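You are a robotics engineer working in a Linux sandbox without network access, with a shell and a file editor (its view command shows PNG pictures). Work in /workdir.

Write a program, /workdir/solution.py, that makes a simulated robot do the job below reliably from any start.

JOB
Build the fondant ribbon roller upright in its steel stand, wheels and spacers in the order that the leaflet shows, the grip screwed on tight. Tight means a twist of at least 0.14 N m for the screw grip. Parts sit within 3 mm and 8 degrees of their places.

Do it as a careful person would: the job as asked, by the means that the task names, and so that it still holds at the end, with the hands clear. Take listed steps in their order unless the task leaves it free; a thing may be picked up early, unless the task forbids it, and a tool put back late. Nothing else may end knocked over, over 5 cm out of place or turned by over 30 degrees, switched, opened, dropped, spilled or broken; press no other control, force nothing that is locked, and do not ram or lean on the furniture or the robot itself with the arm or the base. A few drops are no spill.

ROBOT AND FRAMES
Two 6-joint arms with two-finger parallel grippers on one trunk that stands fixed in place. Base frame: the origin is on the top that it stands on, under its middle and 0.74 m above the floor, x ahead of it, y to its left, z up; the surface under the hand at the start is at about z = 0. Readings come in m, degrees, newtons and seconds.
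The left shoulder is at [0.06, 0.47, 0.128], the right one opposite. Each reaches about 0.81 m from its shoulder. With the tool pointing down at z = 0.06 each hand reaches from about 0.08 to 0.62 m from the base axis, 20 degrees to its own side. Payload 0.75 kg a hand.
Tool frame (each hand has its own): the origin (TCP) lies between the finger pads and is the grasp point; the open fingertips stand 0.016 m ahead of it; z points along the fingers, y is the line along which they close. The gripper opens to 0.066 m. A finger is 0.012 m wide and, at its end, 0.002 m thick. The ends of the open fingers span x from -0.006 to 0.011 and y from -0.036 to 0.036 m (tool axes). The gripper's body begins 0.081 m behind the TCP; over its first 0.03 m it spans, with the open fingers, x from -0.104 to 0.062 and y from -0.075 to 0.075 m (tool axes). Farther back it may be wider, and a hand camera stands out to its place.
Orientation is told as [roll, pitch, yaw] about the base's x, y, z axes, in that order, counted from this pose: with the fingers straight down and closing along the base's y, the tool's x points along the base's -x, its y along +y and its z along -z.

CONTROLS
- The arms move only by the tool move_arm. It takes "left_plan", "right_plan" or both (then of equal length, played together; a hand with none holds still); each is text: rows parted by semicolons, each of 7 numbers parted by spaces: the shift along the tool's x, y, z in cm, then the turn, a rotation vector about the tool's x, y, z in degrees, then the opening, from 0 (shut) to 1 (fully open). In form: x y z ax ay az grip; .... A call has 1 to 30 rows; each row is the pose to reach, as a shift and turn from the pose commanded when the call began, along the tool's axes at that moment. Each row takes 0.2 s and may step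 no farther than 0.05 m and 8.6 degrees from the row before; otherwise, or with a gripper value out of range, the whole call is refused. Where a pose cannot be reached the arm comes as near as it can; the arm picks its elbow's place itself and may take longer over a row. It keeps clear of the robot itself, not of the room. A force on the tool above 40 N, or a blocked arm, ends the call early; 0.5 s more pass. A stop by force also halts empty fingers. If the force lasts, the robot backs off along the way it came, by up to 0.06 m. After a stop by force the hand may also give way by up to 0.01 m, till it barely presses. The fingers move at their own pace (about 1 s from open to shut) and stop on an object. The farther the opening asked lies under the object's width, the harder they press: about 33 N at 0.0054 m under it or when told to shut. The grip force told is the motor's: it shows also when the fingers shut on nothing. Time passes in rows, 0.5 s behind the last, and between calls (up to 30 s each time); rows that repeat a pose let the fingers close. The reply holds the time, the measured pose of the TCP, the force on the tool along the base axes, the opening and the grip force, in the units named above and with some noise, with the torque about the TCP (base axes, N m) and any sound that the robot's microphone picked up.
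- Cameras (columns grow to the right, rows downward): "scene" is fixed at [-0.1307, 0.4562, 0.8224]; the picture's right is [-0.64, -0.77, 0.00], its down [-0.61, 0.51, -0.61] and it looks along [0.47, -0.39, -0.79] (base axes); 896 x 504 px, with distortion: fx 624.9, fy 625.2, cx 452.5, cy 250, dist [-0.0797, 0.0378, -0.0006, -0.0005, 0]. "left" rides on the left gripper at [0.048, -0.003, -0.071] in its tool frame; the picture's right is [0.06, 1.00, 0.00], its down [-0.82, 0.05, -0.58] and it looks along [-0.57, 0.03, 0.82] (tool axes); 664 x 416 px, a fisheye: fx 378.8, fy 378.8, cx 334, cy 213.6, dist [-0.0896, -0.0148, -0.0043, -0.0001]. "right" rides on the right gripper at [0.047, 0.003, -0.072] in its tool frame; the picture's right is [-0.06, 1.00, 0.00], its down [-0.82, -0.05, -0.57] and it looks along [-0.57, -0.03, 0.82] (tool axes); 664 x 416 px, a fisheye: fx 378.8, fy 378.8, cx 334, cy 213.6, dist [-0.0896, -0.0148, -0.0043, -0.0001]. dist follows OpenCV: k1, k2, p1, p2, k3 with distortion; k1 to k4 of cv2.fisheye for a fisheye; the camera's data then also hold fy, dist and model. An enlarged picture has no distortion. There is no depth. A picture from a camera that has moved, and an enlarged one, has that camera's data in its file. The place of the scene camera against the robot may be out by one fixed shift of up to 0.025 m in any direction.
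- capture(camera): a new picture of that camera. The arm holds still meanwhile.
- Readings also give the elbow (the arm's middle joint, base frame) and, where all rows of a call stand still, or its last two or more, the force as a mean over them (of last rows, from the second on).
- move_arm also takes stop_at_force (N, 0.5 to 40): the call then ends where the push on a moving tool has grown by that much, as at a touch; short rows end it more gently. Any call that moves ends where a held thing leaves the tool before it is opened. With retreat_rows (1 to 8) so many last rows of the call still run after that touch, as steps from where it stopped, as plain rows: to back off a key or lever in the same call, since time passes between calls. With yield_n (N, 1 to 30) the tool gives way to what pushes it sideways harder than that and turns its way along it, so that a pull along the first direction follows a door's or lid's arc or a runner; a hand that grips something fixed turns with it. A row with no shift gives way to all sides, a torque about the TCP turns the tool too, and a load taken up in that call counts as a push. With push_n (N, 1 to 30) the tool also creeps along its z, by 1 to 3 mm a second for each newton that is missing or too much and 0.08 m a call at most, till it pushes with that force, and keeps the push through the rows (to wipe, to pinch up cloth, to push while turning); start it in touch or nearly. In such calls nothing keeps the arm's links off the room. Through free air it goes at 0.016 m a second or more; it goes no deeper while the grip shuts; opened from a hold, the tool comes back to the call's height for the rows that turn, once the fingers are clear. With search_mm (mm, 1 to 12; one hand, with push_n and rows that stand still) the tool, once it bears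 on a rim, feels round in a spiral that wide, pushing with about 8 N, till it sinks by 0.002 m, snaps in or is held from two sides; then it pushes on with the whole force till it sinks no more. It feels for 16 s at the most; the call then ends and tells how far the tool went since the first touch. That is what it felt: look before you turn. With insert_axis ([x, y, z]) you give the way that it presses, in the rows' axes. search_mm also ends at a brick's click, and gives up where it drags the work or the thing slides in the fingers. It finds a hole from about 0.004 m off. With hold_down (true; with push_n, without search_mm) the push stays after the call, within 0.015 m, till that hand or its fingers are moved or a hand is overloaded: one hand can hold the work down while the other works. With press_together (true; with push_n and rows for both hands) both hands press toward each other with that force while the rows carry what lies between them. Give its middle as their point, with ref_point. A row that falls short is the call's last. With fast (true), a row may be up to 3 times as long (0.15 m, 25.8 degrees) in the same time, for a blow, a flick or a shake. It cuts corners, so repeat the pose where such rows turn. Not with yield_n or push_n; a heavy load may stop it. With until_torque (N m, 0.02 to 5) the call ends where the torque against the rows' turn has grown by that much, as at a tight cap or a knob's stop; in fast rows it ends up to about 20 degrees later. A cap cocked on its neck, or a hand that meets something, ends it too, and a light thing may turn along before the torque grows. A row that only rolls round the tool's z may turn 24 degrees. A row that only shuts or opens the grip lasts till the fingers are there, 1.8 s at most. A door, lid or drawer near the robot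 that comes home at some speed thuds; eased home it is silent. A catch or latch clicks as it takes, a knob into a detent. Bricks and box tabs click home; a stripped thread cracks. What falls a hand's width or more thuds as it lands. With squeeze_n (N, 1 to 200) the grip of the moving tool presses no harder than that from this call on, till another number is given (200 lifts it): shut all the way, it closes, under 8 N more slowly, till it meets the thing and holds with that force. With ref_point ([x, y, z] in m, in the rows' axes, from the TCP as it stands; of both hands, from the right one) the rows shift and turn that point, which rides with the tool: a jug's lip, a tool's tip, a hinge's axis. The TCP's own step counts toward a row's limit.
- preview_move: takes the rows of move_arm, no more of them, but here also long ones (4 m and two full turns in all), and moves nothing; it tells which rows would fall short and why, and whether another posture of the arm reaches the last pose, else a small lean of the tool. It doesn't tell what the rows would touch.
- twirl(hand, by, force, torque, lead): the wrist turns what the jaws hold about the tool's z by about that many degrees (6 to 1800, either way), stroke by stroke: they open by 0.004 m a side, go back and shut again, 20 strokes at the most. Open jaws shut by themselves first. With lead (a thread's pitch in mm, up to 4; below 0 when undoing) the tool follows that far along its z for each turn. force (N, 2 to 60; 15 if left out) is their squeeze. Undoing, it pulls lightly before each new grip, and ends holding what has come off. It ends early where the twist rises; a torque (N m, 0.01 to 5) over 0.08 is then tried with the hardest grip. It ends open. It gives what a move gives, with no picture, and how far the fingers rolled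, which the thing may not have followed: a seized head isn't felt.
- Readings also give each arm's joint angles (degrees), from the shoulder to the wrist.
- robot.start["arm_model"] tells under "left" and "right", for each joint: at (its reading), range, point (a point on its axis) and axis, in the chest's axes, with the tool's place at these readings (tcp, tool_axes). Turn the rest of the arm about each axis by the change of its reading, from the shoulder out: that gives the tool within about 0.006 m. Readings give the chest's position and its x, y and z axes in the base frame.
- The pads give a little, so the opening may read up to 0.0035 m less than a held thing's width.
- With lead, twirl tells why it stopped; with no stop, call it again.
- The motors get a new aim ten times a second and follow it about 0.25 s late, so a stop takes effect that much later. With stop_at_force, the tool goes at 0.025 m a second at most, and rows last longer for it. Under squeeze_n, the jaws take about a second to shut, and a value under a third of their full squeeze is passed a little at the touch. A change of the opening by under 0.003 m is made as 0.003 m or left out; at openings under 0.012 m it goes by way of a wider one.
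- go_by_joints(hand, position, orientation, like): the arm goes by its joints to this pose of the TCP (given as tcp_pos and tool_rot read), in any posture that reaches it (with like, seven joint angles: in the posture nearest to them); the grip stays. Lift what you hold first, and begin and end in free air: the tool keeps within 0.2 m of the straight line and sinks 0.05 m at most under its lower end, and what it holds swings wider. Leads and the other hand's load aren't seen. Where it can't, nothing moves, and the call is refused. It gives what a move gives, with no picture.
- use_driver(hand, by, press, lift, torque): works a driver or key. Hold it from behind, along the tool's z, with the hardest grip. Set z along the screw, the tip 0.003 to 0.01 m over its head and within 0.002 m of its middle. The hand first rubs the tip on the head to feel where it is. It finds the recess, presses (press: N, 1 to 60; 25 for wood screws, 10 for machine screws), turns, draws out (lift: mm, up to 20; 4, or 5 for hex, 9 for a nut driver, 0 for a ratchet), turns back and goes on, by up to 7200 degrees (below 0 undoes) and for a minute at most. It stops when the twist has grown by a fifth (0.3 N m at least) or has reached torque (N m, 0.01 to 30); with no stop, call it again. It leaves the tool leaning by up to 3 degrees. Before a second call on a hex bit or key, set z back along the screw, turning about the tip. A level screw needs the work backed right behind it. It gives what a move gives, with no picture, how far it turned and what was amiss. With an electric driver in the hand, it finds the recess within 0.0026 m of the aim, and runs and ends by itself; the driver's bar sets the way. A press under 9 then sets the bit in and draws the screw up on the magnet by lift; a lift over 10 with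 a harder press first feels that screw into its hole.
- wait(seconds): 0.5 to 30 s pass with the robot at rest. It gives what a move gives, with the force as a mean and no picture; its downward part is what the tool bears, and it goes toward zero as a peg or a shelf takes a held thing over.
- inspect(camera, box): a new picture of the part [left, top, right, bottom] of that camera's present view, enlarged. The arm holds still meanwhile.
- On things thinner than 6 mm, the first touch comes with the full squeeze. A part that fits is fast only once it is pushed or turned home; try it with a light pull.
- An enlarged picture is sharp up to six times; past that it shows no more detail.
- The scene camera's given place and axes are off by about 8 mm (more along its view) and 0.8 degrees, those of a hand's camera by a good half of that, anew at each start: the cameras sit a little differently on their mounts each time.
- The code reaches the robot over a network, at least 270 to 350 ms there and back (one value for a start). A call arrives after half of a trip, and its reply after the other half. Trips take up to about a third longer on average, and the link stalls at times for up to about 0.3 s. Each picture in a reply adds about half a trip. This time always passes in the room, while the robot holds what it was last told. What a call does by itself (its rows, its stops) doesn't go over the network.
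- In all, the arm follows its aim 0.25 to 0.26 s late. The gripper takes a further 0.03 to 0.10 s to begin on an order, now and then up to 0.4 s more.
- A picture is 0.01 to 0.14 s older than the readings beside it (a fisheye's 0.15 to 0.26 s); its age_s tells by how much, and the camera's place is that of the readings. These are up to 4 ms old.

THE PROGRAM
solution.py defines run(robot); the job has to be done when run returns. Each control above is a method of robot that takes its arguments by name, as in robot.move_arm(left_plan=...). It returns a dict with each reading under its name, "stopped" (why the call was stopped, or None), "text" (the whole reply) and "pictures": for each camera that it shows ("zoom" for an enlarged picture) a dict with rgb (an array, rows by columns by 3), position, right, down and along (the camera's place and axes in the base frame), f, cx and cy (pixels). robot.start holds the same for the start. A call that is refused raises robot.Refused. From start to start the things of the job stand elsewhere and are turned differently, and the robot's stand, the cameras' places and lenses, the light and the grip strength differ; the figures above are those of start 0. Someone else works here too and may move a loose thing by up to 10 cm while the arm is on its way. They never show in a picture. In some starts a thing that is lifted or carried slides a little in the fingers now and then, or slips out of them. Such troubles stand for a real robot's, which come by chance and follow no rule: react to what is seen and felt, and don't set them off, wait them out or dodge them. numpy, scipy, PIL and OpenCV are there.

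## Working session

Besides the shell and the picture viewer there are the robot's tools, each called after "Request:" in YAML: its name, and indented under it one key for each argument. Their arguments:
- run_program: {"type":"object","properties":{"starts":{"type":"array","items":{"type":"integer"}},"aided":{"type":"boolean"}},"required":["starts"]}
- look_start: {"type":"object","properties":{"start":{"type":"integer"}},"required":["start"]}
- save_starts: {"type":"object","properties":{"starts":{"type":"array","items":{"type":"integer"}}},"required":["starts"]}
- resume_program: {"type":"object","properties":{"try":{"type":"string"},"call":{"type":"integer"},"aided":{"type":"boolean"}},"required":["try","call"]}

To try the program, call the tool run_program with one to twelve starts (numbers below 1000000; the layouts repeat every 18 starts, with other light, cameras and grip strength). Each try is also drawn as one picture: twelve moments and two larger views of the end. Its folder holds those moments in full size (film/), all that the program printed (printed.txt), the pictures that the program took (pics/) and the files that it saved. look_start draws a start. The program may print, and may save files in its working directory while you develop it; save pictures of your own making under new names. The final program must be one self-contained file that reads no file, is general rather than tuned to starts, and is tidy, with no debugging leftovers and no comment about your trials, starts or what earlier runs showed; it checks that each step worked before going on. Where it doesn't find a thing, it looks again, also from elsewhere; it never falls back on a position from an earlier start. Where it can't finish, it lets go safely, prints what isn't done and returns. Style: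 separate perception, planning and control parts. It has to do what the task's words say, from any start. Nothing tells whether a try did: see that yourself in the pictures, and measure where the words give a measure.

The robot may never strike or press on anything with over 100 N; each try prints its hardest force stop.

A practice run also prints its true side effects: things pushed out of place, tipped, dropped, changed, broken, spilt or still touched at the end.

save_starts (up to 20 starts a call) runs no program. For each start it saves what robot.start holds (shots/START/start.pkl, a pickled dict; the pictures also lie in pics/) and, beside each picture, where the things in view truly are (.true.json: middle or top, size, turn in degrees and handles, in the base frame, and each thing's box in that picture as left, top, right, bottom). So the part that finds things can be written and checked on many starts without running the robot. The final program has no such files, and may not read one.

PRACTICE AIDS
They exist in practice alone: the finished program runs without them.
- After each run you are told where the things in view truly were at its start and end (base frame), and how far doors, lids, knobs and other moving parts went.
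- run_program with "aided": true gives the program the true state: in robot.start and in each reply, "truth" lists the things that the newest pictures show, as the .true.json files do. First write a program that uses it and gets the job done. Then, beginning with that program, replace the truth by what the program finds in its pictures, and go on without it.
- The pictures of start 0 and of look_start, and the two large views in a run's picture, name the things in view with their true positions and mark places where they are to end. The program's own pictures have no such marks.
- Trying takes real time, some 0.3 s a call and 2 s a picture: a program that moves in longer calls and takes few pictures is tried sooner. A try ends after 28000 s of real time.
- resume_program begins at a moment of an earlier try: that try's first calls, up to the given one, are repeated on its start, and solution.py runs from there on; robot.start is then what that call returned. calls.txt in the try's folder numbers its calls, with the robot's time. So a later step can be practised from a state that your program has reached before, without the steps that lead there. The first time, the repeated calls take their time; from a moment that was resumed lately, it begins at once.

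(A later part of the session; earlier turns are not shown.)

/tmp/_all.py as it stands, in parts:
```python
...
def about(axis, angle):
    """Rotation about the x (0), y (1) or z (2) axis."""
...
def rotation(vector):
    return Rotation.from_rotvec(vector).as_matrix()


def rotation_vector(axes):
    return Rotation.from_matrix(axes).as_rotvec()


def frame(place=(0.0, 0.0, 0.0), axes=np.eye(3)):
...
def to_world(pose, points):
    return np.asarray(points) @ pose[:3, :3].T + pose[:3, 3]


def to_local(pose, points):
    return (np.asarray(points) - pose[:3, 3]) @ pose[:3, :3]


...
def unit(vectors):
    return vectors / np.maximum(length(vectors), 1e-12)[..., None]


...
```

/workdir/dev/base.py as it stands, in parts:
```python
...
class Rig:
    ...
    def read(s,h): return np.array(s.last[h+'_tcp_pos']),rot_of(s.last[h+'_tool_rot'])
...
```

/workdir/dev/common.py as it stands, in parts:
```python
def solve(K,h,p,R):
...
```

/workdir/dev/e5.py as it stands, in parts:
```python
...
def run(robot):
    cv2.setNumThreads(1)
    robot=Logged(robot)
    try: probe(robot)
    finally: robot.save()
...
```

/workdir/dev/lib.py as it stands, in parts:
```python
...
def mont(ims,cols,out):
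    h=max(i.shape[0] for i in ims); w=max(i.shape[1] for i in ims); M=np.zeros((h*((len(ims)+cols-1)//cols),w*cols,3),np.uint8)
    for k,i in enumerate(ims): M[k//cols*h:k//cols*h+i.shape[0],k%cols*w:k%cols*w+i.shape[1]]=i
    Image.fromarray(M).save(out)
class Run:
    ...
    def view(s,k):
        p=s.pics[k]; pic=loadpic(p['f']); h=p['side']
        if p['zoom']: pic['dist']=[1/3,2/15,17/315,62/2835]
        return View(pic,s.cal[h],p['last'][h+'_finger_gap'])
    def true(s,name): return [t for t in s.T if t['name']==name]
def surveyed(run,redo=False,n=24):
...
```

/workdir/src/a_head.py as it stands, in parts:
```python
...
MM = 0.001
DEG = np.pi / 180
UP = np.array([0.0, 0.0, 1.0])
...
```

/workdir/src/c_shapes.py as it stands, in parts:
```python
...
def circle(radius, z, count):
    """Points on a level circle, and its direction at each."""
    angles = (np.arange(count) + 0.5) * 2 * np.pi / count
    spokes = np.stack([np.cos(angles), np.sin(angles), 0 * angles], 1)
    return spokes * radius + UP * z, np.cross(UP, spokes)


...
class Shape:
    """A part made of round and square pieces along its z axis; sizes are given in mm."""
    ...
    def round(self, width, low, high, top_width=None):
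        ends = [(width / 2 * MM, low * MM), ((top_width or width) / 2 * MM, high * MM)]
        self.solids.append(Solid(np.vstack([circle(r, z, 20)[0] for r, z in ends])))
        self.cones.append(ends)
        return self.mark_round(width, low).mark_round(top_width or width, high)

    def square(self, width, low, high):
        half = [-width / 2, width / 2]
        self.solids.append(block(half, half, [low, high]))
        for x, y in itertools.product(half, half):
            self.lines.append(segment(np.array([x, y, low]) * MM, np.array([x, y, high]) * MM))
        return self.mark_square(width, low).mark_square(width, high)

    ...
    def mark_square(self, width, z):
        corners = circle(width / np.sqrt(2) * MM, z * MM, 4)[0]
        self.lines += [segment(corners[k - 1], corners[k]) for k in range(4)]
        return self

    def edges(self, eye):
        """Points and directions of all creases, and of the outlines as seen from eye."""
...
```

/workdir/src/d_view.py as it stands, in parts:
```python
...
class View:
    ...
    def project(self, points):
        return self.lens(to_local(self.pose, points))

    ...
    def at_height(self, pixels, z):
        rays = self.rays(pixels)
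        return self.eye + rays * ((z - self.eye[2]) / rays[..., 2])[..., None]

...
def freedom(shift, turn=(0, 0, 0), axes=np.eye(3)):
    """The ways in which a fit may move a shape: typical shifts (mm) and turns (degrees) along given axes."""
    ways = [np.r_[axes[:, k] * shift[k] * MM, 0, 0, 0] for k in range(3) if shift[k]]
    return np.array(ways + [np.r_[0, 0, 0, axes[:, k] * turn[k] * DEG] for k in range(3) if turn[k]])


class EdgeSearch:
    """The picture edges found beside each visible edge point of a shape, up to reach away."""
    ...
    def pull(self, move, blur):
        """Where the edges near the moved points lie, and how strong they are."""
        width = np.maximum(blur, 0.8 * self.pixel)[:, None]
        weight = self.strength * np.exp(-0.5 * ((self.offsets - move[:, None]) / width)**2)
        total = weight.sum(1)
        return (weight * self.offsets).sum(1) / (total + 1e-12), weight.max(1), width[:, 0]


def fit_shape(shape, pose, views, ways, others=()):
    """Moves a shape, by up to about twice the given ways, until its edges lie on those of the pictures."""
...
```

```bash
cd /workdir && cat dev/lib.py dev/dbg.py dev/e5.py dev/mont.py
```

```text
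import glob,pickle,json,sys,time
_src=''.join(open(f).read() for f in sorted(glob.glob('/workdir/src/[a-y]_*.py')))
open('/tmp/_all.py','w').write(_src); exec(compile(_src,'/tmp/_all.py','exec'))
from PIL import Image
np.set_printoptions(linewidth=220,suppress=True,precision=2)
cv2.setNumThreads(1)
def loadpic(path):
    p=json.load(open(path[:-4]+'.json')); p['rgb']=np.array(Image.open(path).convert('RGB')); return p
def readpose(d,h): return frame(d[h+'_tcp_pos'],Rotation.from_euler('xyz',d[h+'_tool_rot'],degrees=True).as_matrix()@FINGERS_DOWN)
def things(T): return T['things'] if isinstance(T,dict) else T
def draw(view,shape,pose,img,scale=1,col=(255,0,0),others=()):
    s=EdgeSearch(shape,pose,[view],.002,others)
    for u,v in (view.project(s.points)+.5)*scale-.5: cv2.circle(img,(int(round(u)),int(round(v))),1 if scale>2 else 0,col,-1)
def mont(ims,cols,out):
    h=max(i.shape[0] for i in ims); w=max(i.shape[1] for i in ims); M=np.zeros((h*((len(ims)+cols-1)//cols),w*cols,3),np.uint8)
    for k,i in enumerate(ims): M[k//cols*h:k//cols*h+i.shape[0],k%cols*w:k%cols*w+i.shape[1]]=i
    Image.fromarray(M).save(out)
class Run:
    def __init__(s,run):
        if not run.startswith('/'): run=glob.glob('/workdir/runs/'+run+'*')[0] if not '_' in run else '/workdir/runs/'+run
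        s.dir=run; s.L=pickle.load(open(run+'/log.pkl','rb')); s.st=st=s.L[0][2]
        s.cal={h:Calibration(Chain([.06,.47*k,.128]),inverse(readpose(st,h))@picture_pose(st['pictures'][h])) for h,k in (('left',1),('right',-1))}
        fs=[f for f in sorted(glob.glob(run+'/pics/*.png'),key=lambda f:int(f.split('/')[-1].split('_')[0])) if '/000_' not in f]; s.pics=[]; last=st
        for i,(n,kw,d) in enumerate(s.L[1:]):
            if 'left_tcp_pos' in d: last=d
            if n in('capture','inspect'): s.pics.append(dict(f=fs.pop(0),side=kw['camera'],last=last,zoom=n=='inspect',i=i+1))
        s.T=things(st.get('truth',[]))
    def view(s,k):
        p=s.pics[k]; pic=loadpic(p['f']); h=p['side']
        if p['zoom']: pic['dist']=[1/3,2/15,17/315,62/2835]
        return View(pic,s.cal[h],p['last'][h+'_finger_gap'])
    def true(s,name): return [t for t in s.T if t['name']==name]
def surveyed(run,redo=False,n=24):
    import os
    R=Run(run); f=f'/tmp/cal_{R.dir.split("/")[-1]}.pkl'
    if redo or not os.path.exists(f):
        S=Surveyor(list(R.cal.values()))
        for k in range(n): S.add(R.view(k))
        R.S=S; pickle.dump(([c.errors for c in R.cal.values()],[(m.kind.name,m.place) for m in S.rings()]),open(f,'wb'))
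    e,R.rings=pickle.load(open(f,'rb'))
    for c,x in zip(R.cal.values(),e): c.set_errors(x)
    R.views=[R.view(k) for k in range(n)]
    A=np.array([p for n,p in R.rings])[:,:2]
    if R.T:
        B=np.array([min([np.array(t['centre'][:2]) for t in R.true(n)],key=lambda c:length(c-p[:2])) for n,p in R.rings]); a=A-A.mean(0); b=B-B.mean(0)
        th=np.arctan2((b[:,0]*a[:,1]-b[:,1]*a[:,0]).sum(),(a*b).sum()); Q=about(2,th); R.W=frame(np.r_[A.mean(0),0]-Q@np.r_[B.mean(0),0],Q); R.res=length(to_world(R.W,np.c_[B,B[:,0]*0])[:,:2]-A); R.th=th
    return R
RUNS=['007_start27']+[f'008_start{s}' for s in (18,19,21,22,23,24,26,29,30,31,33,45)]
import pickle as _pk, time as _tm
class Logged:
    def __init__(s,r): s._r=r; s.start=r.start; s.Refused=r.Refused; s.log=[('start',{},s.strip(r.start))]; s.t=0
    def strip(s,r):
        d={k:v for k,v in r.items() if k!='pictures'}
        d['pictures']={c:{k:v for k,v in p.items() if k!='rgb'} for c,p in r.get('pictures',{}).items()}
        return d
    def note(s,tag,**kw): s.log.append(('note',dict(tag=tag,**kw),{'pictures':{}}))
    def save(s): _pk.dump(s.log,open('log.pkl','wb'))
    def __getattr__(s,name):
        def f(**kw):
            t=_tm.time(); r=getattr(s._r,name)(**kw); d=s.strip(r); d['real']=_tm.time()-t; s.t=d.get('t',s.t); s.log.append((name,kw,d)); return r
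        return f
STATIONS=[[0.03, 0.21, -81, -16, -11], [-0.02, -0.1, -82, -16, 18], [0.0, -0.09, -110, 7, 4], [0.12, 0.11, -102, 20, -14], [0.01, 0.1, 10, 4, -7],  [0.0, -0.15, 41, -28, -1]]
SIGHT=np.array([-np.sin(27*DEG),0,np.cos(27*DEG)])
def run(robot):
    cv2.setNumThreads(1)
    robot=Logged(robot)
    try: probe(robot)
    finally: robot.save()
def probe(robot):
    T=robot.start['truth']; T=T['things'] if isinstance(T,dict) else T
    F=np.mean([t['centre'] for t in T if t['name'] in [k.name for k in RINGS]],0); F[2]=.02
    arms=[Arm(robot,h) for h in ('left','right')]
    def note(a,tag,**kw): robot.note(tag,side=a.side,cmd=a.command.copy(),heading=a.heading.copy(),read=a.readings(),**kw)
    def go(a,q):
        s=a.follow(sweep(a.chain,[a.joints(),q])); note(a,'sweep',want=q)
        if s: print(s)
    def park(a): go(a,a.chain.joints(frame([.26,.5*a.outward,.30],tool_axes(0))))
    for a in arms:
        a.synchronise(); note(a,'sync'); park(a)
    for a in arms:
        o=a.outward
        for dx,dy,yaw,tilt,side in STATIONS:
            R=tool_axes(o*yaw*DEG,tilt*DEG,o*side*DEG); d=R@SIGHT
            p=F+[dx,o*dy,0]-d*(0.33/max(-d[2],.6))-R@a.calibration.mount[:3,3]; p[2]=max(p[2],.245); p[0]=min(p[0],.42)
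            for k in range(30):
                q=a.chain.joints(np.array([frame(p+R[:,1]*s,R) for s in (-.022,.022)]))
                if a.chain.allowed(q).all() and (q[:,2]>30*DEG).all() and np.hypot(*p[:2])>.2: break
                p[:2]+=unit(np.array([.25,.42*o])-p[:2])*.012
            else: continue
            for x in q: go(a,x); robot.capture(camera=a.side)
        park(a)
    if not any(abs(t['centre'][0]-.365)+abs(t['centre'][1]-.149)<.003 for t in T if t['name']=='roller spindle'): return
    l,r=arms
    go(l,l.chain.joints(frame([.3,.16,.29],tool_axes(-90*DEG,52*DEG))))
    for yaw,tilt in ((0,0),(45,0),(90,0),(135,0),(180,0),(90,75)):
        q=r.chain.joints(frame([.3,-.15,.23] if tilt==0 else [.3,-.03,.33],tool_axes(yaw*DEG,tilt*DEG)))
        if not np.isfinite(q).all(): print('no',yaw); continue
        go(r,q); robot.inspect(camera='left',box=[194,66,474,346]); note(r,'gripper')
import sys
from PIL import Image, ImageDraw
out=sys.argv[1]; cols=int(sys.argv[2]); w=int(sys.argv[3]); fs=sys.argv[4:]
ims=[Image.open(f).convert('RGB') for f in fs]
h=max(int(w*i.height/i.width) for i in ims)
M=Image.new('RGB',(w*cols,h*((len(ims)+cols-1)//cols)))
for k,(i,f) in enumerate(zip(ims,fs)):
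    i=i.resize((w,int(w*i.height/i.width)),Image.LANCZOS); ImageDraw.Draw(i).text((3,3),f.split('/')[-1],fill=(255,0,0)); M.paste(i,((k%cols)*w,(k//cols)*h))
M.save(out)
```

```bash
cd /workdir && export OMP_NUM_THREADS=1 OPENBLAS_NUM_THREADS=1 && ls runs && cat > /tmp/a.py <<'E'
exec(open('/workdir/dev/lib.py').read())
R=surveyed('007_start27')
for k,p in enumerate(R.pics): 
    if k>=24: print(k,p['f'].split('/')[-1],p['side'],p['zoom'],np.round(p['last'][p['side']+'_tcp_pos'],3),p['last'][p['side']+'_tool_rot'])
for t in R.T: print(t)
print(R.W)
fs=[p['f'] for p in R.pics[29:] if p['zoom']]
import subprocess; subprocess.run(['python','dev/mont.py','/tmp/m.png','4','450']+fs)
E
python /tmp/a.py
```

```text
002_start9
003_start9
004_start13
004_start2
004_start7
005_start13
005_start2
005_start7
006_start9
007_start27
008_start18
008_start19
008_start21
008_start22
008_start23
008_start24
008_start26
008_start29
008_start30
008_start31
008_start33
008_start45
24 121_left.png left False [0.3  0.36 0.3 ] [-0.5, -55.2, -89.5]
25 126_left.png left False [0.2 0.3 0.3] [-0.1, 20.0, -120.1]
26 128_left.png left False [0.2 0.3 0.3] [0.0, 19.9, -120.1]
27 130_left.png left False [0.2 0.3 0.3] [0.0, 19.9, -120.1]
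28 132_left.png left False [0.2 0.3 0.3] [0.0, 19.9, -120.1]
29 135_left.png left False [0.2 0.3 0.3] [0.0, 19.9, -120.1]
30 138_left.png left False [0.33 0.15 0.2 ] [0.1, 9.9, -130.0]
31 139_zoom.png left True [0.33 0.15 0.2 ] [0.1, 9.9, -130.0]
32 142_left.png left False [0.3  0.12 0.2 ] [0.0, 24.6, -60.2]
33 143_zoom.png left True [0.3  0.12 0.2 ] [0.0, 24.6, -60.2]
34 145_left.png left False [0.23 0.25 0.22] [0.1, -15.1, -60.1]
35 146_zoom.png left True [0.23 0.25 0.22] [0.1, -15.1, -60.1]
36 148_left.png left False [0.23 0.11 0.21] [-0.1, 0.0, 10.0]
37 149_zoom.png left True [0.23 0.11 0.21] [-0.1, 0.0, 10.0]
38 152_left.png left False [0.39 0.17 0.2 ] [0.1, 10.2, -130.1]
39 153_zoom.png left True [0.39 0.17 0.2 ] [0.1, 10.2, -130.1]
40 155_left.png left False [0.3  0.27 0.22] [0.2, -14.8, -60.2]
41 156_zoom.png left True [0.3  0.27 0.22] [0.2, -14.8, -60.2]
42 158_left.png left False [0.3  0.14 0.21] [0.0, -0.2, 9.9]
43 159_zoom.png left True [0.3  0.14 0.21] [0.0, -0.2, 9.9]
44 162_left.png left False [0.15 0.14 0.2 ] [0.2, 10.0, -130.1]
45 163_zoom.png left True [0.15 0.14 0.2 ] [0.2, 10.0, -130.1]
46 165_left.png left False [0.13 0.11 0.2 ] [0.0, 25.0, -60.1]
47 166_zoom.png left True [0.13 0.11 0.2 ] [0.0, 25.0, -60.1]
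48 168_left.png left False [0.04 0.26 0.22] [0.1, -14.8, -59.9]
49 169_zoom.png left True [0.04 0.26 0.22] [0.1, -14.8, -59.9]
50 172_left.png left False [0.04 0.1  0.21] [0.1, 0.1, 10.1]
51 173_zoom.png left True [0.04 0.1  0.21] [0.1, 0.1, 10.1]
{'name': 'roller spindle', 'centre': [0.365, 0.149, 0.077], 'size': [0.032, 0.032, 0.154], 'yaw': -97.0, 'tilt': 0, 'foot_top_z': [0.0, 0.154]}
{'name': 'washer', 'centre': [0.291, 0.012, 0.022], 'size': [0.034, 0.034, 0.004], 'yaw': -79.0, 'tilt': 0, 'foot_top_z': [0.02, 0.024]}
{'name': 'edge wheel', 'centre': [0.303, 0.259, 0.023], 'size': [0.052, 0.052, 0.006], 'yaw': -89.0, 'tilt': 0, 'foot_top_z': [0.02, 0.026]}
{'name': 'narrow spacer', 'centre': [0.174, -0.075, 0.023], 'size': [0.028, 0.028, 0.005], 'yaw': -79.0, 'tilt': 0, 'foot_top_z': [0.02, 0.025]}
{'name': 'stitch wheel', 'centre': [0.212, 0.342, 0.023], 'size': [0.049, 0.049, 0.006], 'yaw': -89.0, 'tilt': 0, 'foot_top_z': [0.02, 0.026]}
{'name': 'medium spacer', 'centre': [0.227, -0.001, 0.025], 'size': [0.028, 0.028, 0.01], 'yaw': -79.0, 'tilt': 0, 'foot_top_z': [0.02, 0.03]}
{'name': 'stitch wheel', 'centre': [0.392, 0.344, 0.023], 'size': [0.049, 0.049, 0.006], 'yaw': -89.0, 'tilt': 0, 'foot_top_z': [0.02, 0.026]}
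{'name': 'narrow spacer', 'centre': [0.239, -0.062, 0.023], 'size': [0.028, 0.028, 0.005], 'yaw': -79.0, 'tilt': 0, 'foot_top_z': [0.02, 0.025]}
{'name': 'edge wheel', 'centre': [0.213, 0.258, 0.023], 'size': [0.052, 0.052, 0.006], 'yaw': -89.0, 'tilt': 0, 'foot_top_z': [0.02, 0.026]}
{'name': 'wide spacer', 'centre': [0.304, -0.049, 0.03], 'size': [0.028, 0.028, 0.019], 'yaw': -79.0, 'tilt': 0, 'foot_top_z': [0.02, 0.039]}
{'name': 'wavy wheel', 'centre': [0.302, 0.343, 0.023], 'size': [0.052, 0.052, 0.006], 'yaw': -89.0, 'tilt': 0, 'foot_top_z': [0.02, 0.026]}
{'name': 'washer', 'centre': [0.162, -0.014, 0.022], 'size': [0.034, 0.034, 0.004], 'yaw': -79.0, 'tilt': 0, 'foot_top_z': [0.02, 0.024]}
{'name': 'screw grip', 'centre': [0.123, 0.11, 0.015], 'size': [0.032, 0.032, 0.048], 'yaw': -129.0, 'tilt': 93, 'foot_top_z': [-0.005, 0.034]}
{'name': 'pinstriped tier', 'centre': [0.308, -0.49, 0.054], 'size': [0.244, 0.244, 0.107], 'yaw': -90.0, 'tilt': 0, 'foot_top_z': [0.0, 0.107]}
{'name': 'cake leaflet', 'centre': [0.582, -0.32, 0.133], 'size': [0.42, 0.193, 0.265], 'yaw': -90.0, 'tilt': 0, 'foot_top_z': [0.0, 0.265]}
{'name': 'long dowel straw', 'centre': [0.246, -0.297, 0.067], 'size': [0.012, 0.012, 0.094], 'yaw': 90.0, 'tilt': 0, 'foot_top_z': [0.02, 0.115]}
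[[ 1.    0.    0.    0.01]
 [-0.    1.    0.    0.  ]
 [ 0.    0.    1.    0.  ]
 [ 0.    0.    0.    1.  ]]
```

View /tmp/m.png

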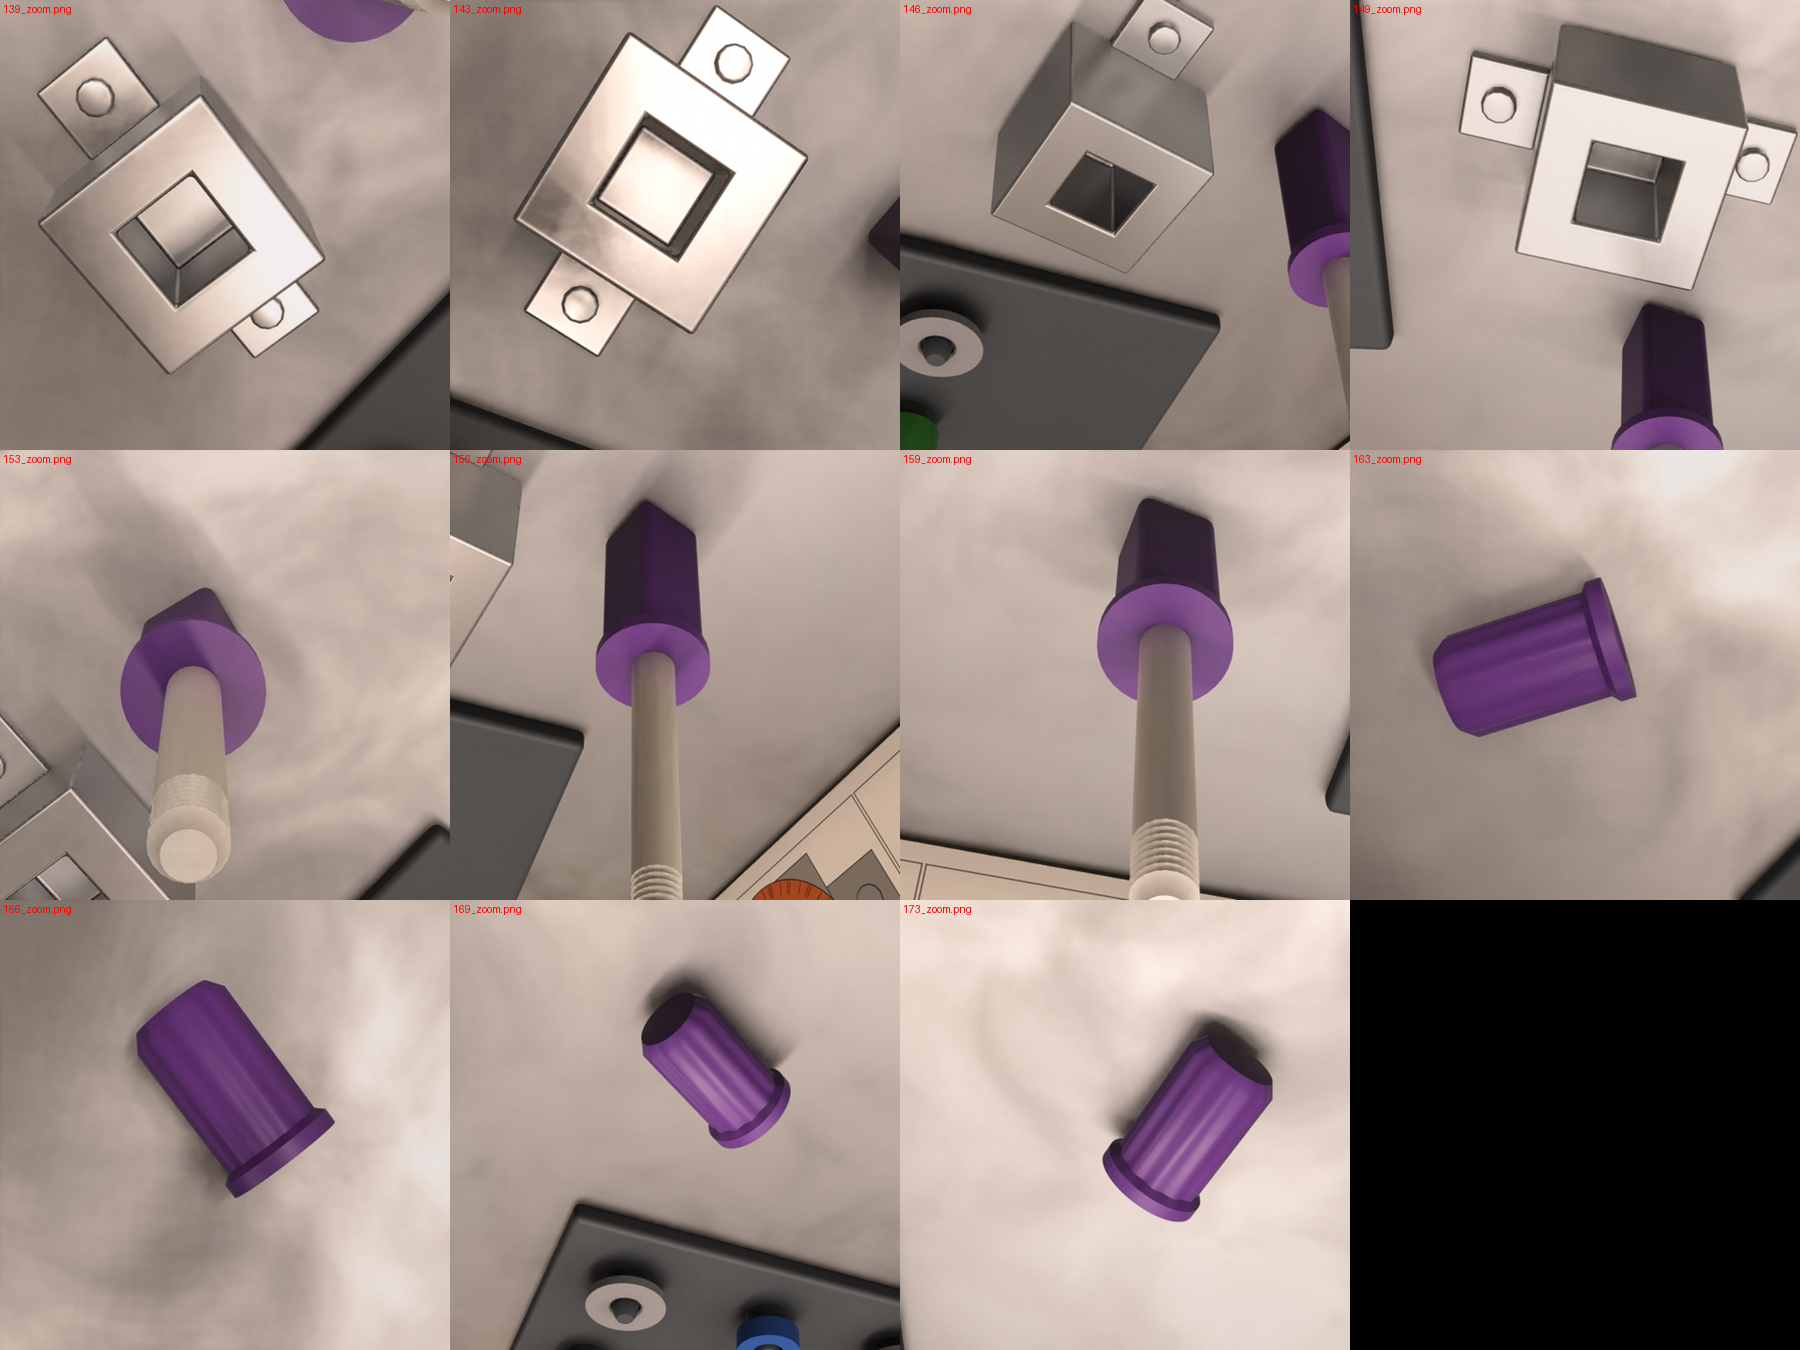

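```bash
cd /workdir && export OMP_NUM_THREADS=1 OPENBLAS_NUM_THREADS=1 && cat > dev/t14.py <<'E'
exec(open('/workdir/dev/lib.py').read())
R=surveyed('007_start27')
def refine(build,p,names,pose,views,ways,tag):
    p=np.array(p,float)
    f=fit_shape(build(*p),pose,views,ways); pose=f.pose; print(tag,'support',f.support,pose[:3,3]*1000)
    for it in range(6):
        sh=build(*p); A=[];b=[];w=[]
        for vi,v in enumerate(views):
            eye=to_local(pose,v.eye); P0,_=sh.edges(eye); P0=to_world(pose,P0)
            s=EdgeSearch(sh,pose,[v],.002,()); idx=cKDTree(P0).query(s.points)[1]
            cols=[]
            for k in range(len(p)):
                q=p.copy(); q[k]+=1e-3; P1,_=build(*q).edges(eye)
                if len(P1)!=len(P0): q[k]-=2e-3; P1,_=build(*q).edges(eye); d=-(to_world(pose,P1)-P0)/1e-3
                else: d=(to_world(pose,P1)-P0)/1e-3
                cols.append((d[idx]*s.normals).sum(1))
            eff=np.hstack([s.normals,np.cross(s.points-pose[:3,3],s.normals)])@ways.T
            own=np.zeros((len(idx),3*len(views))); own[:,3*vi:3*vi+3]=s.normals*.15*MM
            t,st,wd=s.pull(np.zeros(len(idx)),[1,.7,.5,.35,.3,.25][it]*MM)
            A.append(np.c_[np.array(cols).T*2,eff,own]); b.append(t); w.append(st/(st+.2)/wd**2)
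        A=np.vstack(A);b=np.concatenate(b);w=np.concatenate(w)
        x=np.linalg.solve(A.T*w@A+np.eye(A.shape[1]),A.T*w@b); p+=2*x[:len(p)]; tw=x[len(p):len(p)+len(ways)]@ways
        pose=frame(pose[:3,3]+tw[:3],rotation(tw[3:])@pose[:3,:3])
    print(dict(zip(names.split(),p.round(2))),pose[:3,3]*1000,rotation_vector(pose[:3,:3])/DEG)
    ims=[]
    for v in views:
        im=v.rgb.copy(); s=EdgeSearch(build(*p),pose,[v],.002,())
        for u,vv in v.project(s.points): cv2.circle(im,(int(round(u)),int(round(vv))),1,(255,0,0),-1)
        ims.append(cv2.resize(im,(600,600)))
    return ims
V=lambda ks:[R.view(k) for k in ks]
v=R.view(33); c=v.at_height(np.array(v.rgb.shape[1::-1])*[.47,.42],.04); print(c,v.rgb.shape)
ims=refine(lambda w,h,s,s2,fl:Shape().square(w,0,h).mark_square(s,h).mark_square(s2,h-1),[48,40,24,22,5],'w h s s2 fl',frame([c[0],c[1],0]),V([31,33,35,37]),freedom((2,2,0),(0,0,2)),'stand')
t=R.true('roller spindle')[0]; c=to_world(R.W,t['centre'])
ims+=refine(lambda s,sl,fw,ft,r,L,tw,cz:Shape().square(s,0,sl).round(fw,sl,ft).round(r,ft,cz).round(r,cz,L,tw),[21,55,32,60,12,154,8.5,151],'s sl fw ft r L tw cz',frame([c[0],c[1],0],about(2,t['yaw']*DEG)),V([39,41,43,35,37]),freedom((1,1,0),(0,0,3)),'spindle')
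t=R.true('screw grip')[0]; c=to_world(R.W,t['centre'])
v=R.view(45); a=v.at_height(np.array(v.rgb.shape[1::-1])*[.6,.42],.016); d=unit((c-a)*[1,1,0]); yaw=np.arctan2(d[1],d[0]); print(yaw/DEG)
ax=about(2,yaw)@about(1,93*DEG); 
ims+=refine(lambda fw,fh,w,cz,tw,L:Shape().round(fw,0,fh).round(w,fh,cz).round(w,cz,L,tw),[32,4,27,43,21,48],'fw fh w cz tw L',frame(c-ax[:,2]*.024,ax),V([45,47,49,51]),freedom((1.5,1.5,1),(2,2,0),np.c_[ax[:,1],np.cross(UP,ax[:,1]),UP][:,[0,2,1]]),'grip')
mont([ims[k] for k in (0,2,3,4,5,6,9,10,11)],3,'/tmp/m.png')
E
python dev/t14.py
```

```text
[0.31 0.12 0.04] (664, 664, 3)
stand support 0.4154325332328037 [305.05 119.11   0.  ]
{'w': np.float64(49.16), 'h': np.float64(40.43), 's': np.float64(24.0), 's2': np.float64(22.0), 'fl': np.float64(5.0)} [304.69 119.07   0.  ] [ 0.    0.   -0.02]
spindle support 0.29542662167820577 [372.13 148.9    0.  ]
{'s': np.float64(20.3), 'sl': np.float64(58.28), 'fw': np.float64(31.96), 'ft': np.float64(62.21), 'r': np.float64(11.87), 'L': np.float64(155.6), 'tw': np.float64(9.17), 'cz': np.float64(150.69)} [371.88 148.59   0.  ] [ -0.    -0.   -93.59]
155.06018020169785
grip support 0.33598647579764623 [152.96 101.32  17.61]
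{'fw': np.float64(31.81), 'fh': np.float64(4.02), 'w': np.float64(27.49), 'cz': np.float64(43.08), 'tw': np.float64(21.71), 'L': np.float64(47.02)} [152.98 101.22  17.51] [-119.97   20.88  113.53]
```

View /tmp/m.png

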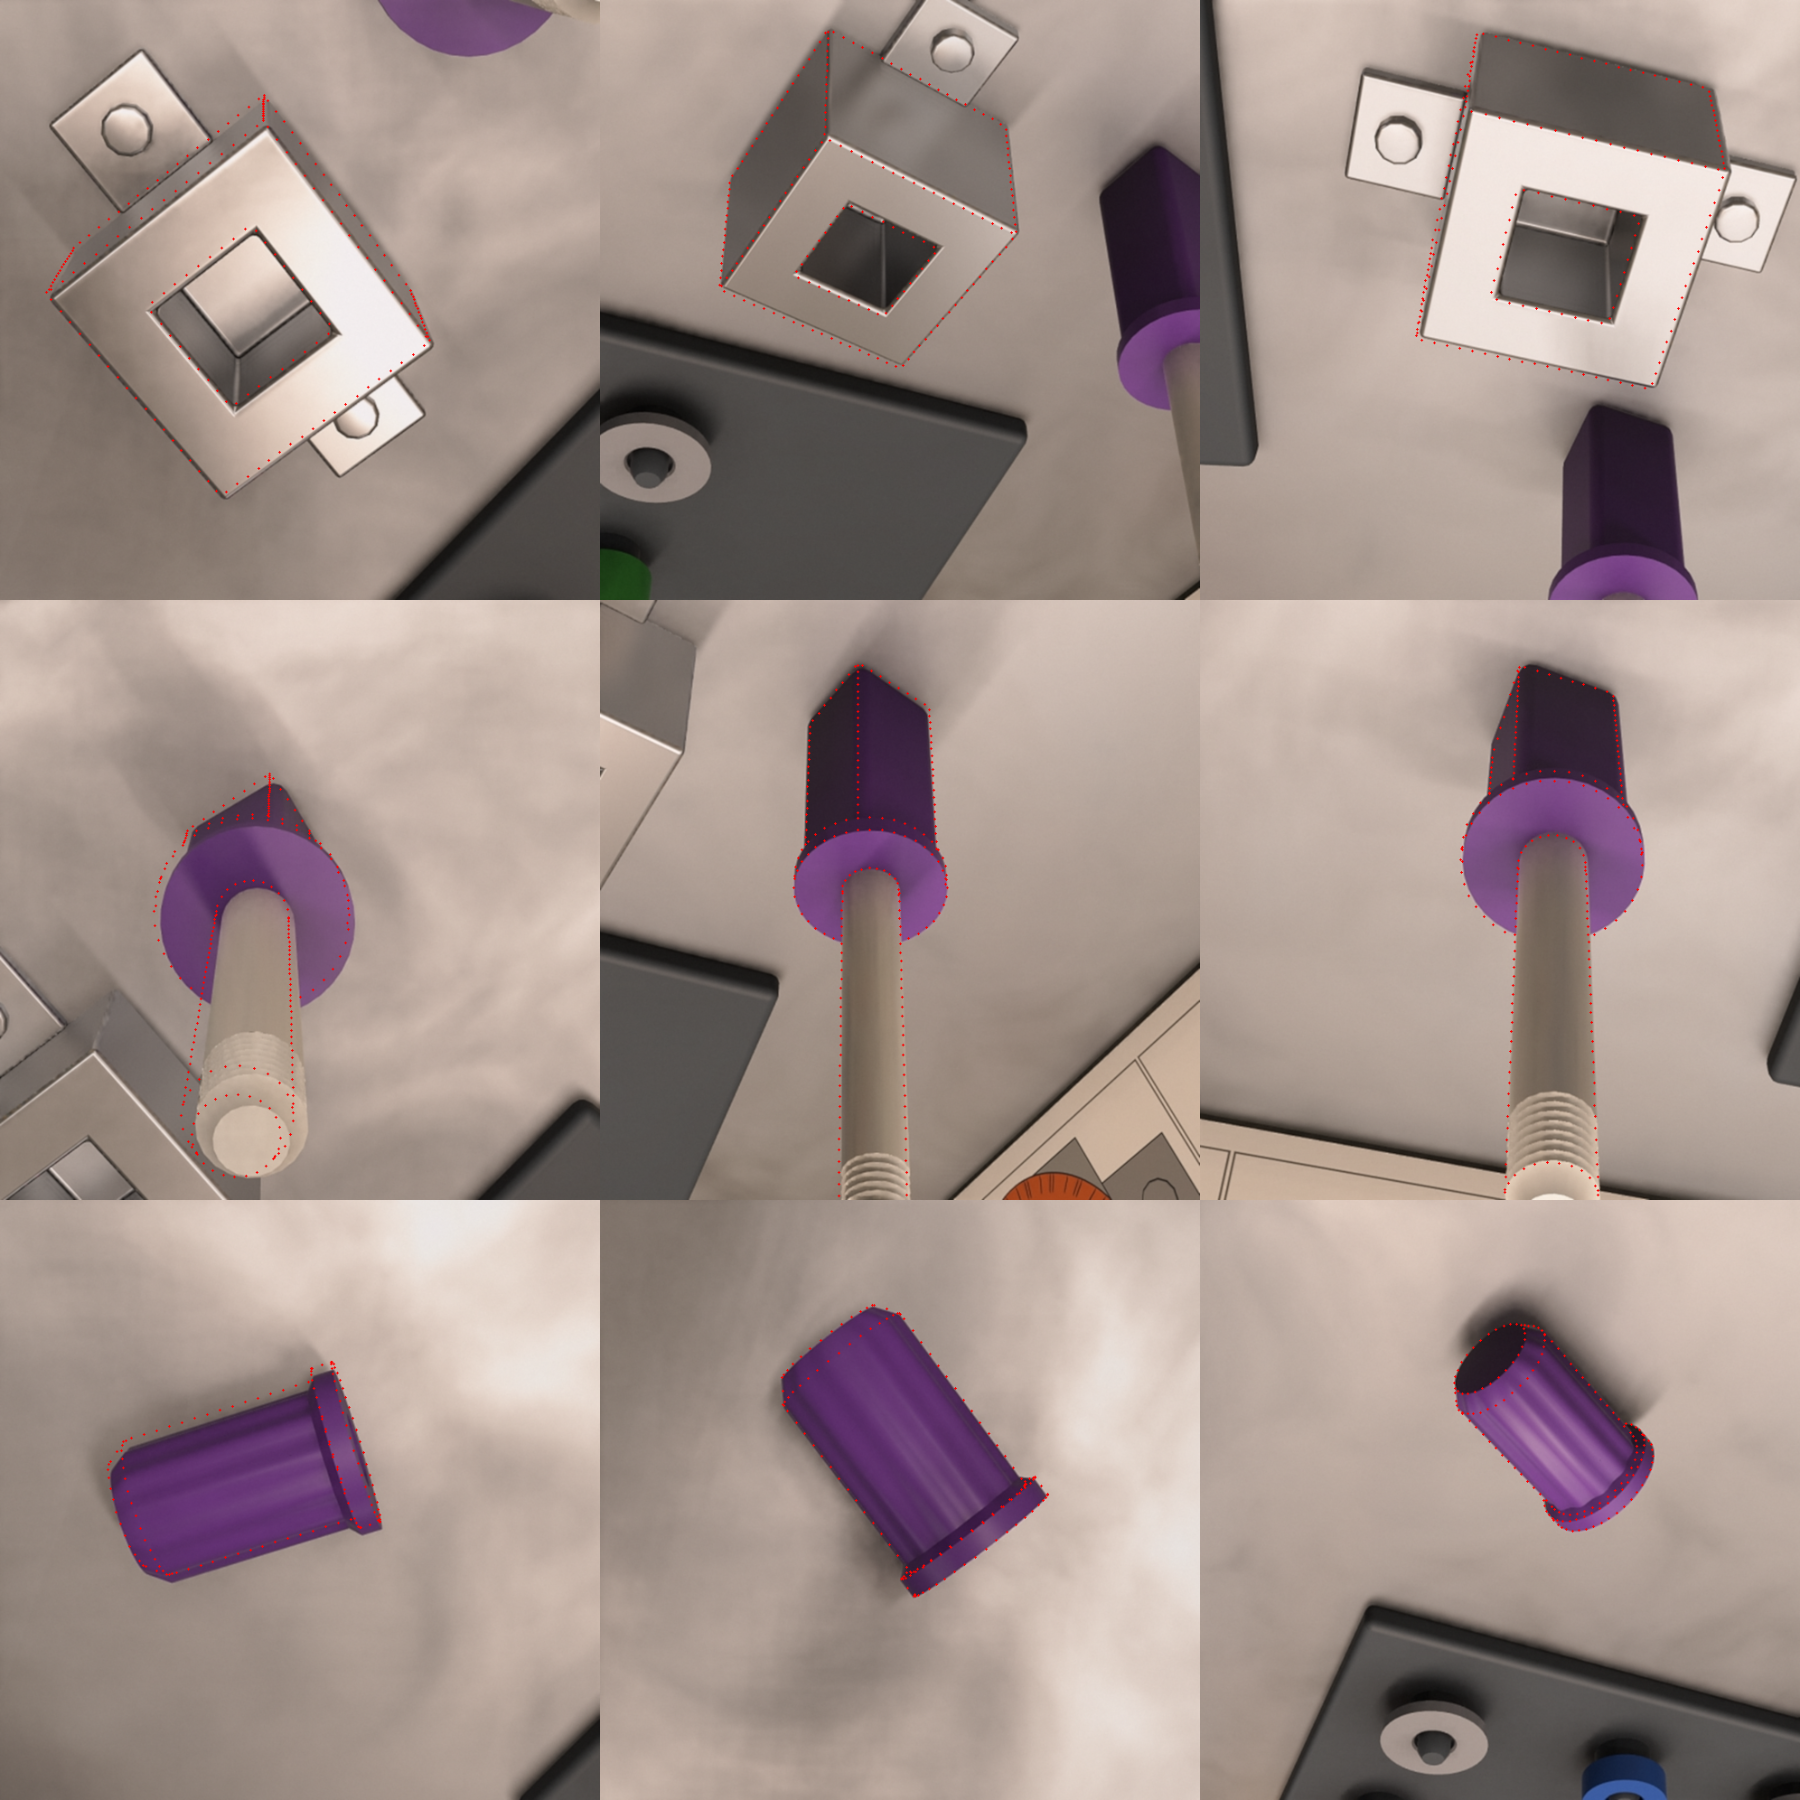

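```bash
cd /workdir && export OMP_NUM_THREADS=1 OPENBLAS_NUM_THREADS=1 && cat > dev/t14.py <<'E'
exec(open('/workdir/dev/lib.py').read())
R=surveyed('007_start27')
def refine(build,p,names,pose,views,ways,tag):
    p=np.array(p,float)
    f=fit_shape(build(*p),pose,views,ways); pose=f.pose; print(tag,'support',f.support,pose[:3,3]*1000)
    poses=[fit_shape(build(*p),pose,[v],freedom((1,1,0))).pose for v in views]
    for it in range(10):
        sh=build(*p); A=[];b=[];w=[]
        for vi,v in enumerate(views):
            pose=poses[vi]
            eye=to_local(pose,v.eye); P0,_=sh.edges(eye); P0=to_world(pose,P0)
            s=EdgeSearch(sh,pose,[v],.002,()); idx=cKDTree(P0).query(s.points)[1]
            cols=[]
            for k in range(len(p)):
                q=p.copy(); q[k]+=1e-3; P1,_=build(*q).edges(eye)
                if len(P1)!=len(P0): q[k]-=2e-3; P1,_=build(*q).edges(eye); d=-(to_world(pose,P1)-P0)/1e-3
                else: d=(to_world(pose,P1)-P0)/1e-3
                cols.append((d[idx]*s.normals).sum(1))
            eff=np.hstack([s.normals,np.cross(s.points-pose[:3,3],s.normals)])@ways.T
            own=np.zeros((len(idx),3*len(views))); own[:,3*vi:3*vi+3]=s.normals*np.array([1,1,.1])*MM
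            t,st,wd=s.pull(np.zeros(len(idx)),max(.15,.8*.75**it)*MM)
            A.append(np.c_[np.array(cols).T*2,eff,own]); b.append(t); w.append(st/(st+.2)/wd**2)
        A=np.vstack(A);b=np.concatenate(b);w=np.concatenate(w)
        x=np.linalg.solve(A.T*w@A+np.eye(A.shape[1]),A.T*w@b); p+=2*x[:len(p)]; tw=x[len(p):len(p)+len(ways)]@ways
        own=x[len(p)+len(ways):].reshape(-1,3)*np.array([1,1,.1])*MM
        poses=[frame(pose[:3,3]+tw[:3]+o,rotation(tw[3:])@pose[:3,:3]) for pose,o in zip(poses,own)]
    print({n:float(x) for n,x in zip(names.split(),p.round(2))},np.array([pose[:3,3]*1000 for pose in poses]),pose[:3,:3])
    ims=[]
    for v,pose in zip(views,poses):
        im=v.rgb.copy(); s=EdgeSearch(build(*p),pose,[v],.002,())
        for u,vv in v.project(s.points): cv2.circle(im,(int(round(u)),int(round(vv))),1,(255,0,0),-1)
        ims.append(cv2.resize(im,(600,600)))
    return ims
V=lambda ks:[R.view(k) for k in ks]
v=R.view(33); c=v.at_height(np.array(v.rgb.shape[1::-1])*[.47,.42],.04); print(c,v.rgb.shape)
ims=refine(lambda w,h,s:Shape().square(w,0,h).mark_square(s,h),[48,40,23],'w h s',frame([c[0],c[1],0]),V([31,33,35,37]),freedom((2,2,0),(0,0,2)),'stand')
t=R.true('roller spindle')[0]; c=to_world(R.W,t['centre'])
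ims+=refine(lambda s,sl,fw,ft,r,L,tw,cz:Shape().square(s,0,sl).round(fw,sl,ft).round(r,ft,cz).round(r,cz,L,tw),[21,57,32,61,12,154,8.5,151],'s sl fw ft r L tw cz',frame([c[0],c[1],0],about(2,t['yaw']*DEG)),V([39,41,43,35,37]),freedom((1,1,0),(0,0,3)),'spindle')
t=R.true('screw grip')[0]; c=to_world(R.W,t['centre'])
v=R.view(45); a=v.at_height(np.array(v.rgb.shape[1::-1])*[.6,.42],.016); d=unit((c-a)*[1,1,0]); yaw=np.arctan2(d[1],d[0]); print(yaw/DEG)
ax=about(2,yaw)@about(1,93*DEG); 
ims+=refine(lambda fw,fh,w,cz,tw,L:Shape().round(fw,0,fh).round(w,fh,cz).round(w,cz,L,tw),[32,4,27,43,21,48],'fw fh w cz tw L',frame(c-ax[:,2]*.024,ax),V([45,47,49,51]),freedom((1.5,1.5,0),(0,0,3)),'grip')
mont([ims[k] for k in (0,2,3,4,5,6,9,10,11)],3,'/tmp/m.png')
E
python dev/t14.py
```

```text
[0.31 0.12 0.04] (664, 664, 3)
stand support 0.40958750542678724 [304.99 119.13   0.  ]
{'w': 48.94, 'h': 40.94, 's': 24.27} [[305.17 118.42   0.09]
 [305.3  119.43  -0.18]
 [304.36 120.74   0.54]
 [304.42 120.26  -0.46]] [[ 1. -0.  0.]
 [ 0.  1.  0.]
 [ 0.  0.  1.]]
spindle support 0.3291393654922664 [372.08 148.91   0.  ]Traceback (most recent call last):
  File "/workdir/dev/t14.py", line 38, in <module>
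    ims+=refine(lambda s,sl,fw,ft,r,L,tw,cz:Shape().square(s,0,sl).round(fw,sl,ft).round(r,ft,cz).round(r,cz,L,tw),[21,57,32,61,12,154,8.5,151],'s sl fw ft r L tw cz',frame([c[0],c[1],0],about(2,t['yaw']*DEG)),V([39,41,43,35,37]),freedom((1,1,0),(0,0,3)),'spindle')
         ~~~~~~^^^^^^^^^^^^^^^^^^^^^^^^^^^^^^^^^^^^^^^^^^^^^^^^^^^^^^^^^^^^^^^^^^^^^^^^^^^^^^^^^^^^^^^^^^^^^^^^^^^^^^^^^^^^^^^^^^^^^^^^^^^^^^^^^^^^^^^^^^^^^^^^^^^^^^^^^^^^^^^^^^^^^^^^^^^^^^^^^^^^^^^^^^^^^^^^^^^^^^^^^^^^^^^^^^^^^^^^^^^^^^^^^^^^^^^^^^^^^^^^^^^^^^^^^^
  File "/workdir/dev/t14.py", line 16, in refine
    if len(P1)!=len(P0): q[k]-=2e-3; P1,_=build(*q).edges(eye); d=-(to_world(pose,P1)-P0)/1e-3
                                                                    ~~~~~~~~~~~~~~~~~^~~
ValueError: operands could not be broadcast together with shapes (404,3) (406,3) 
```

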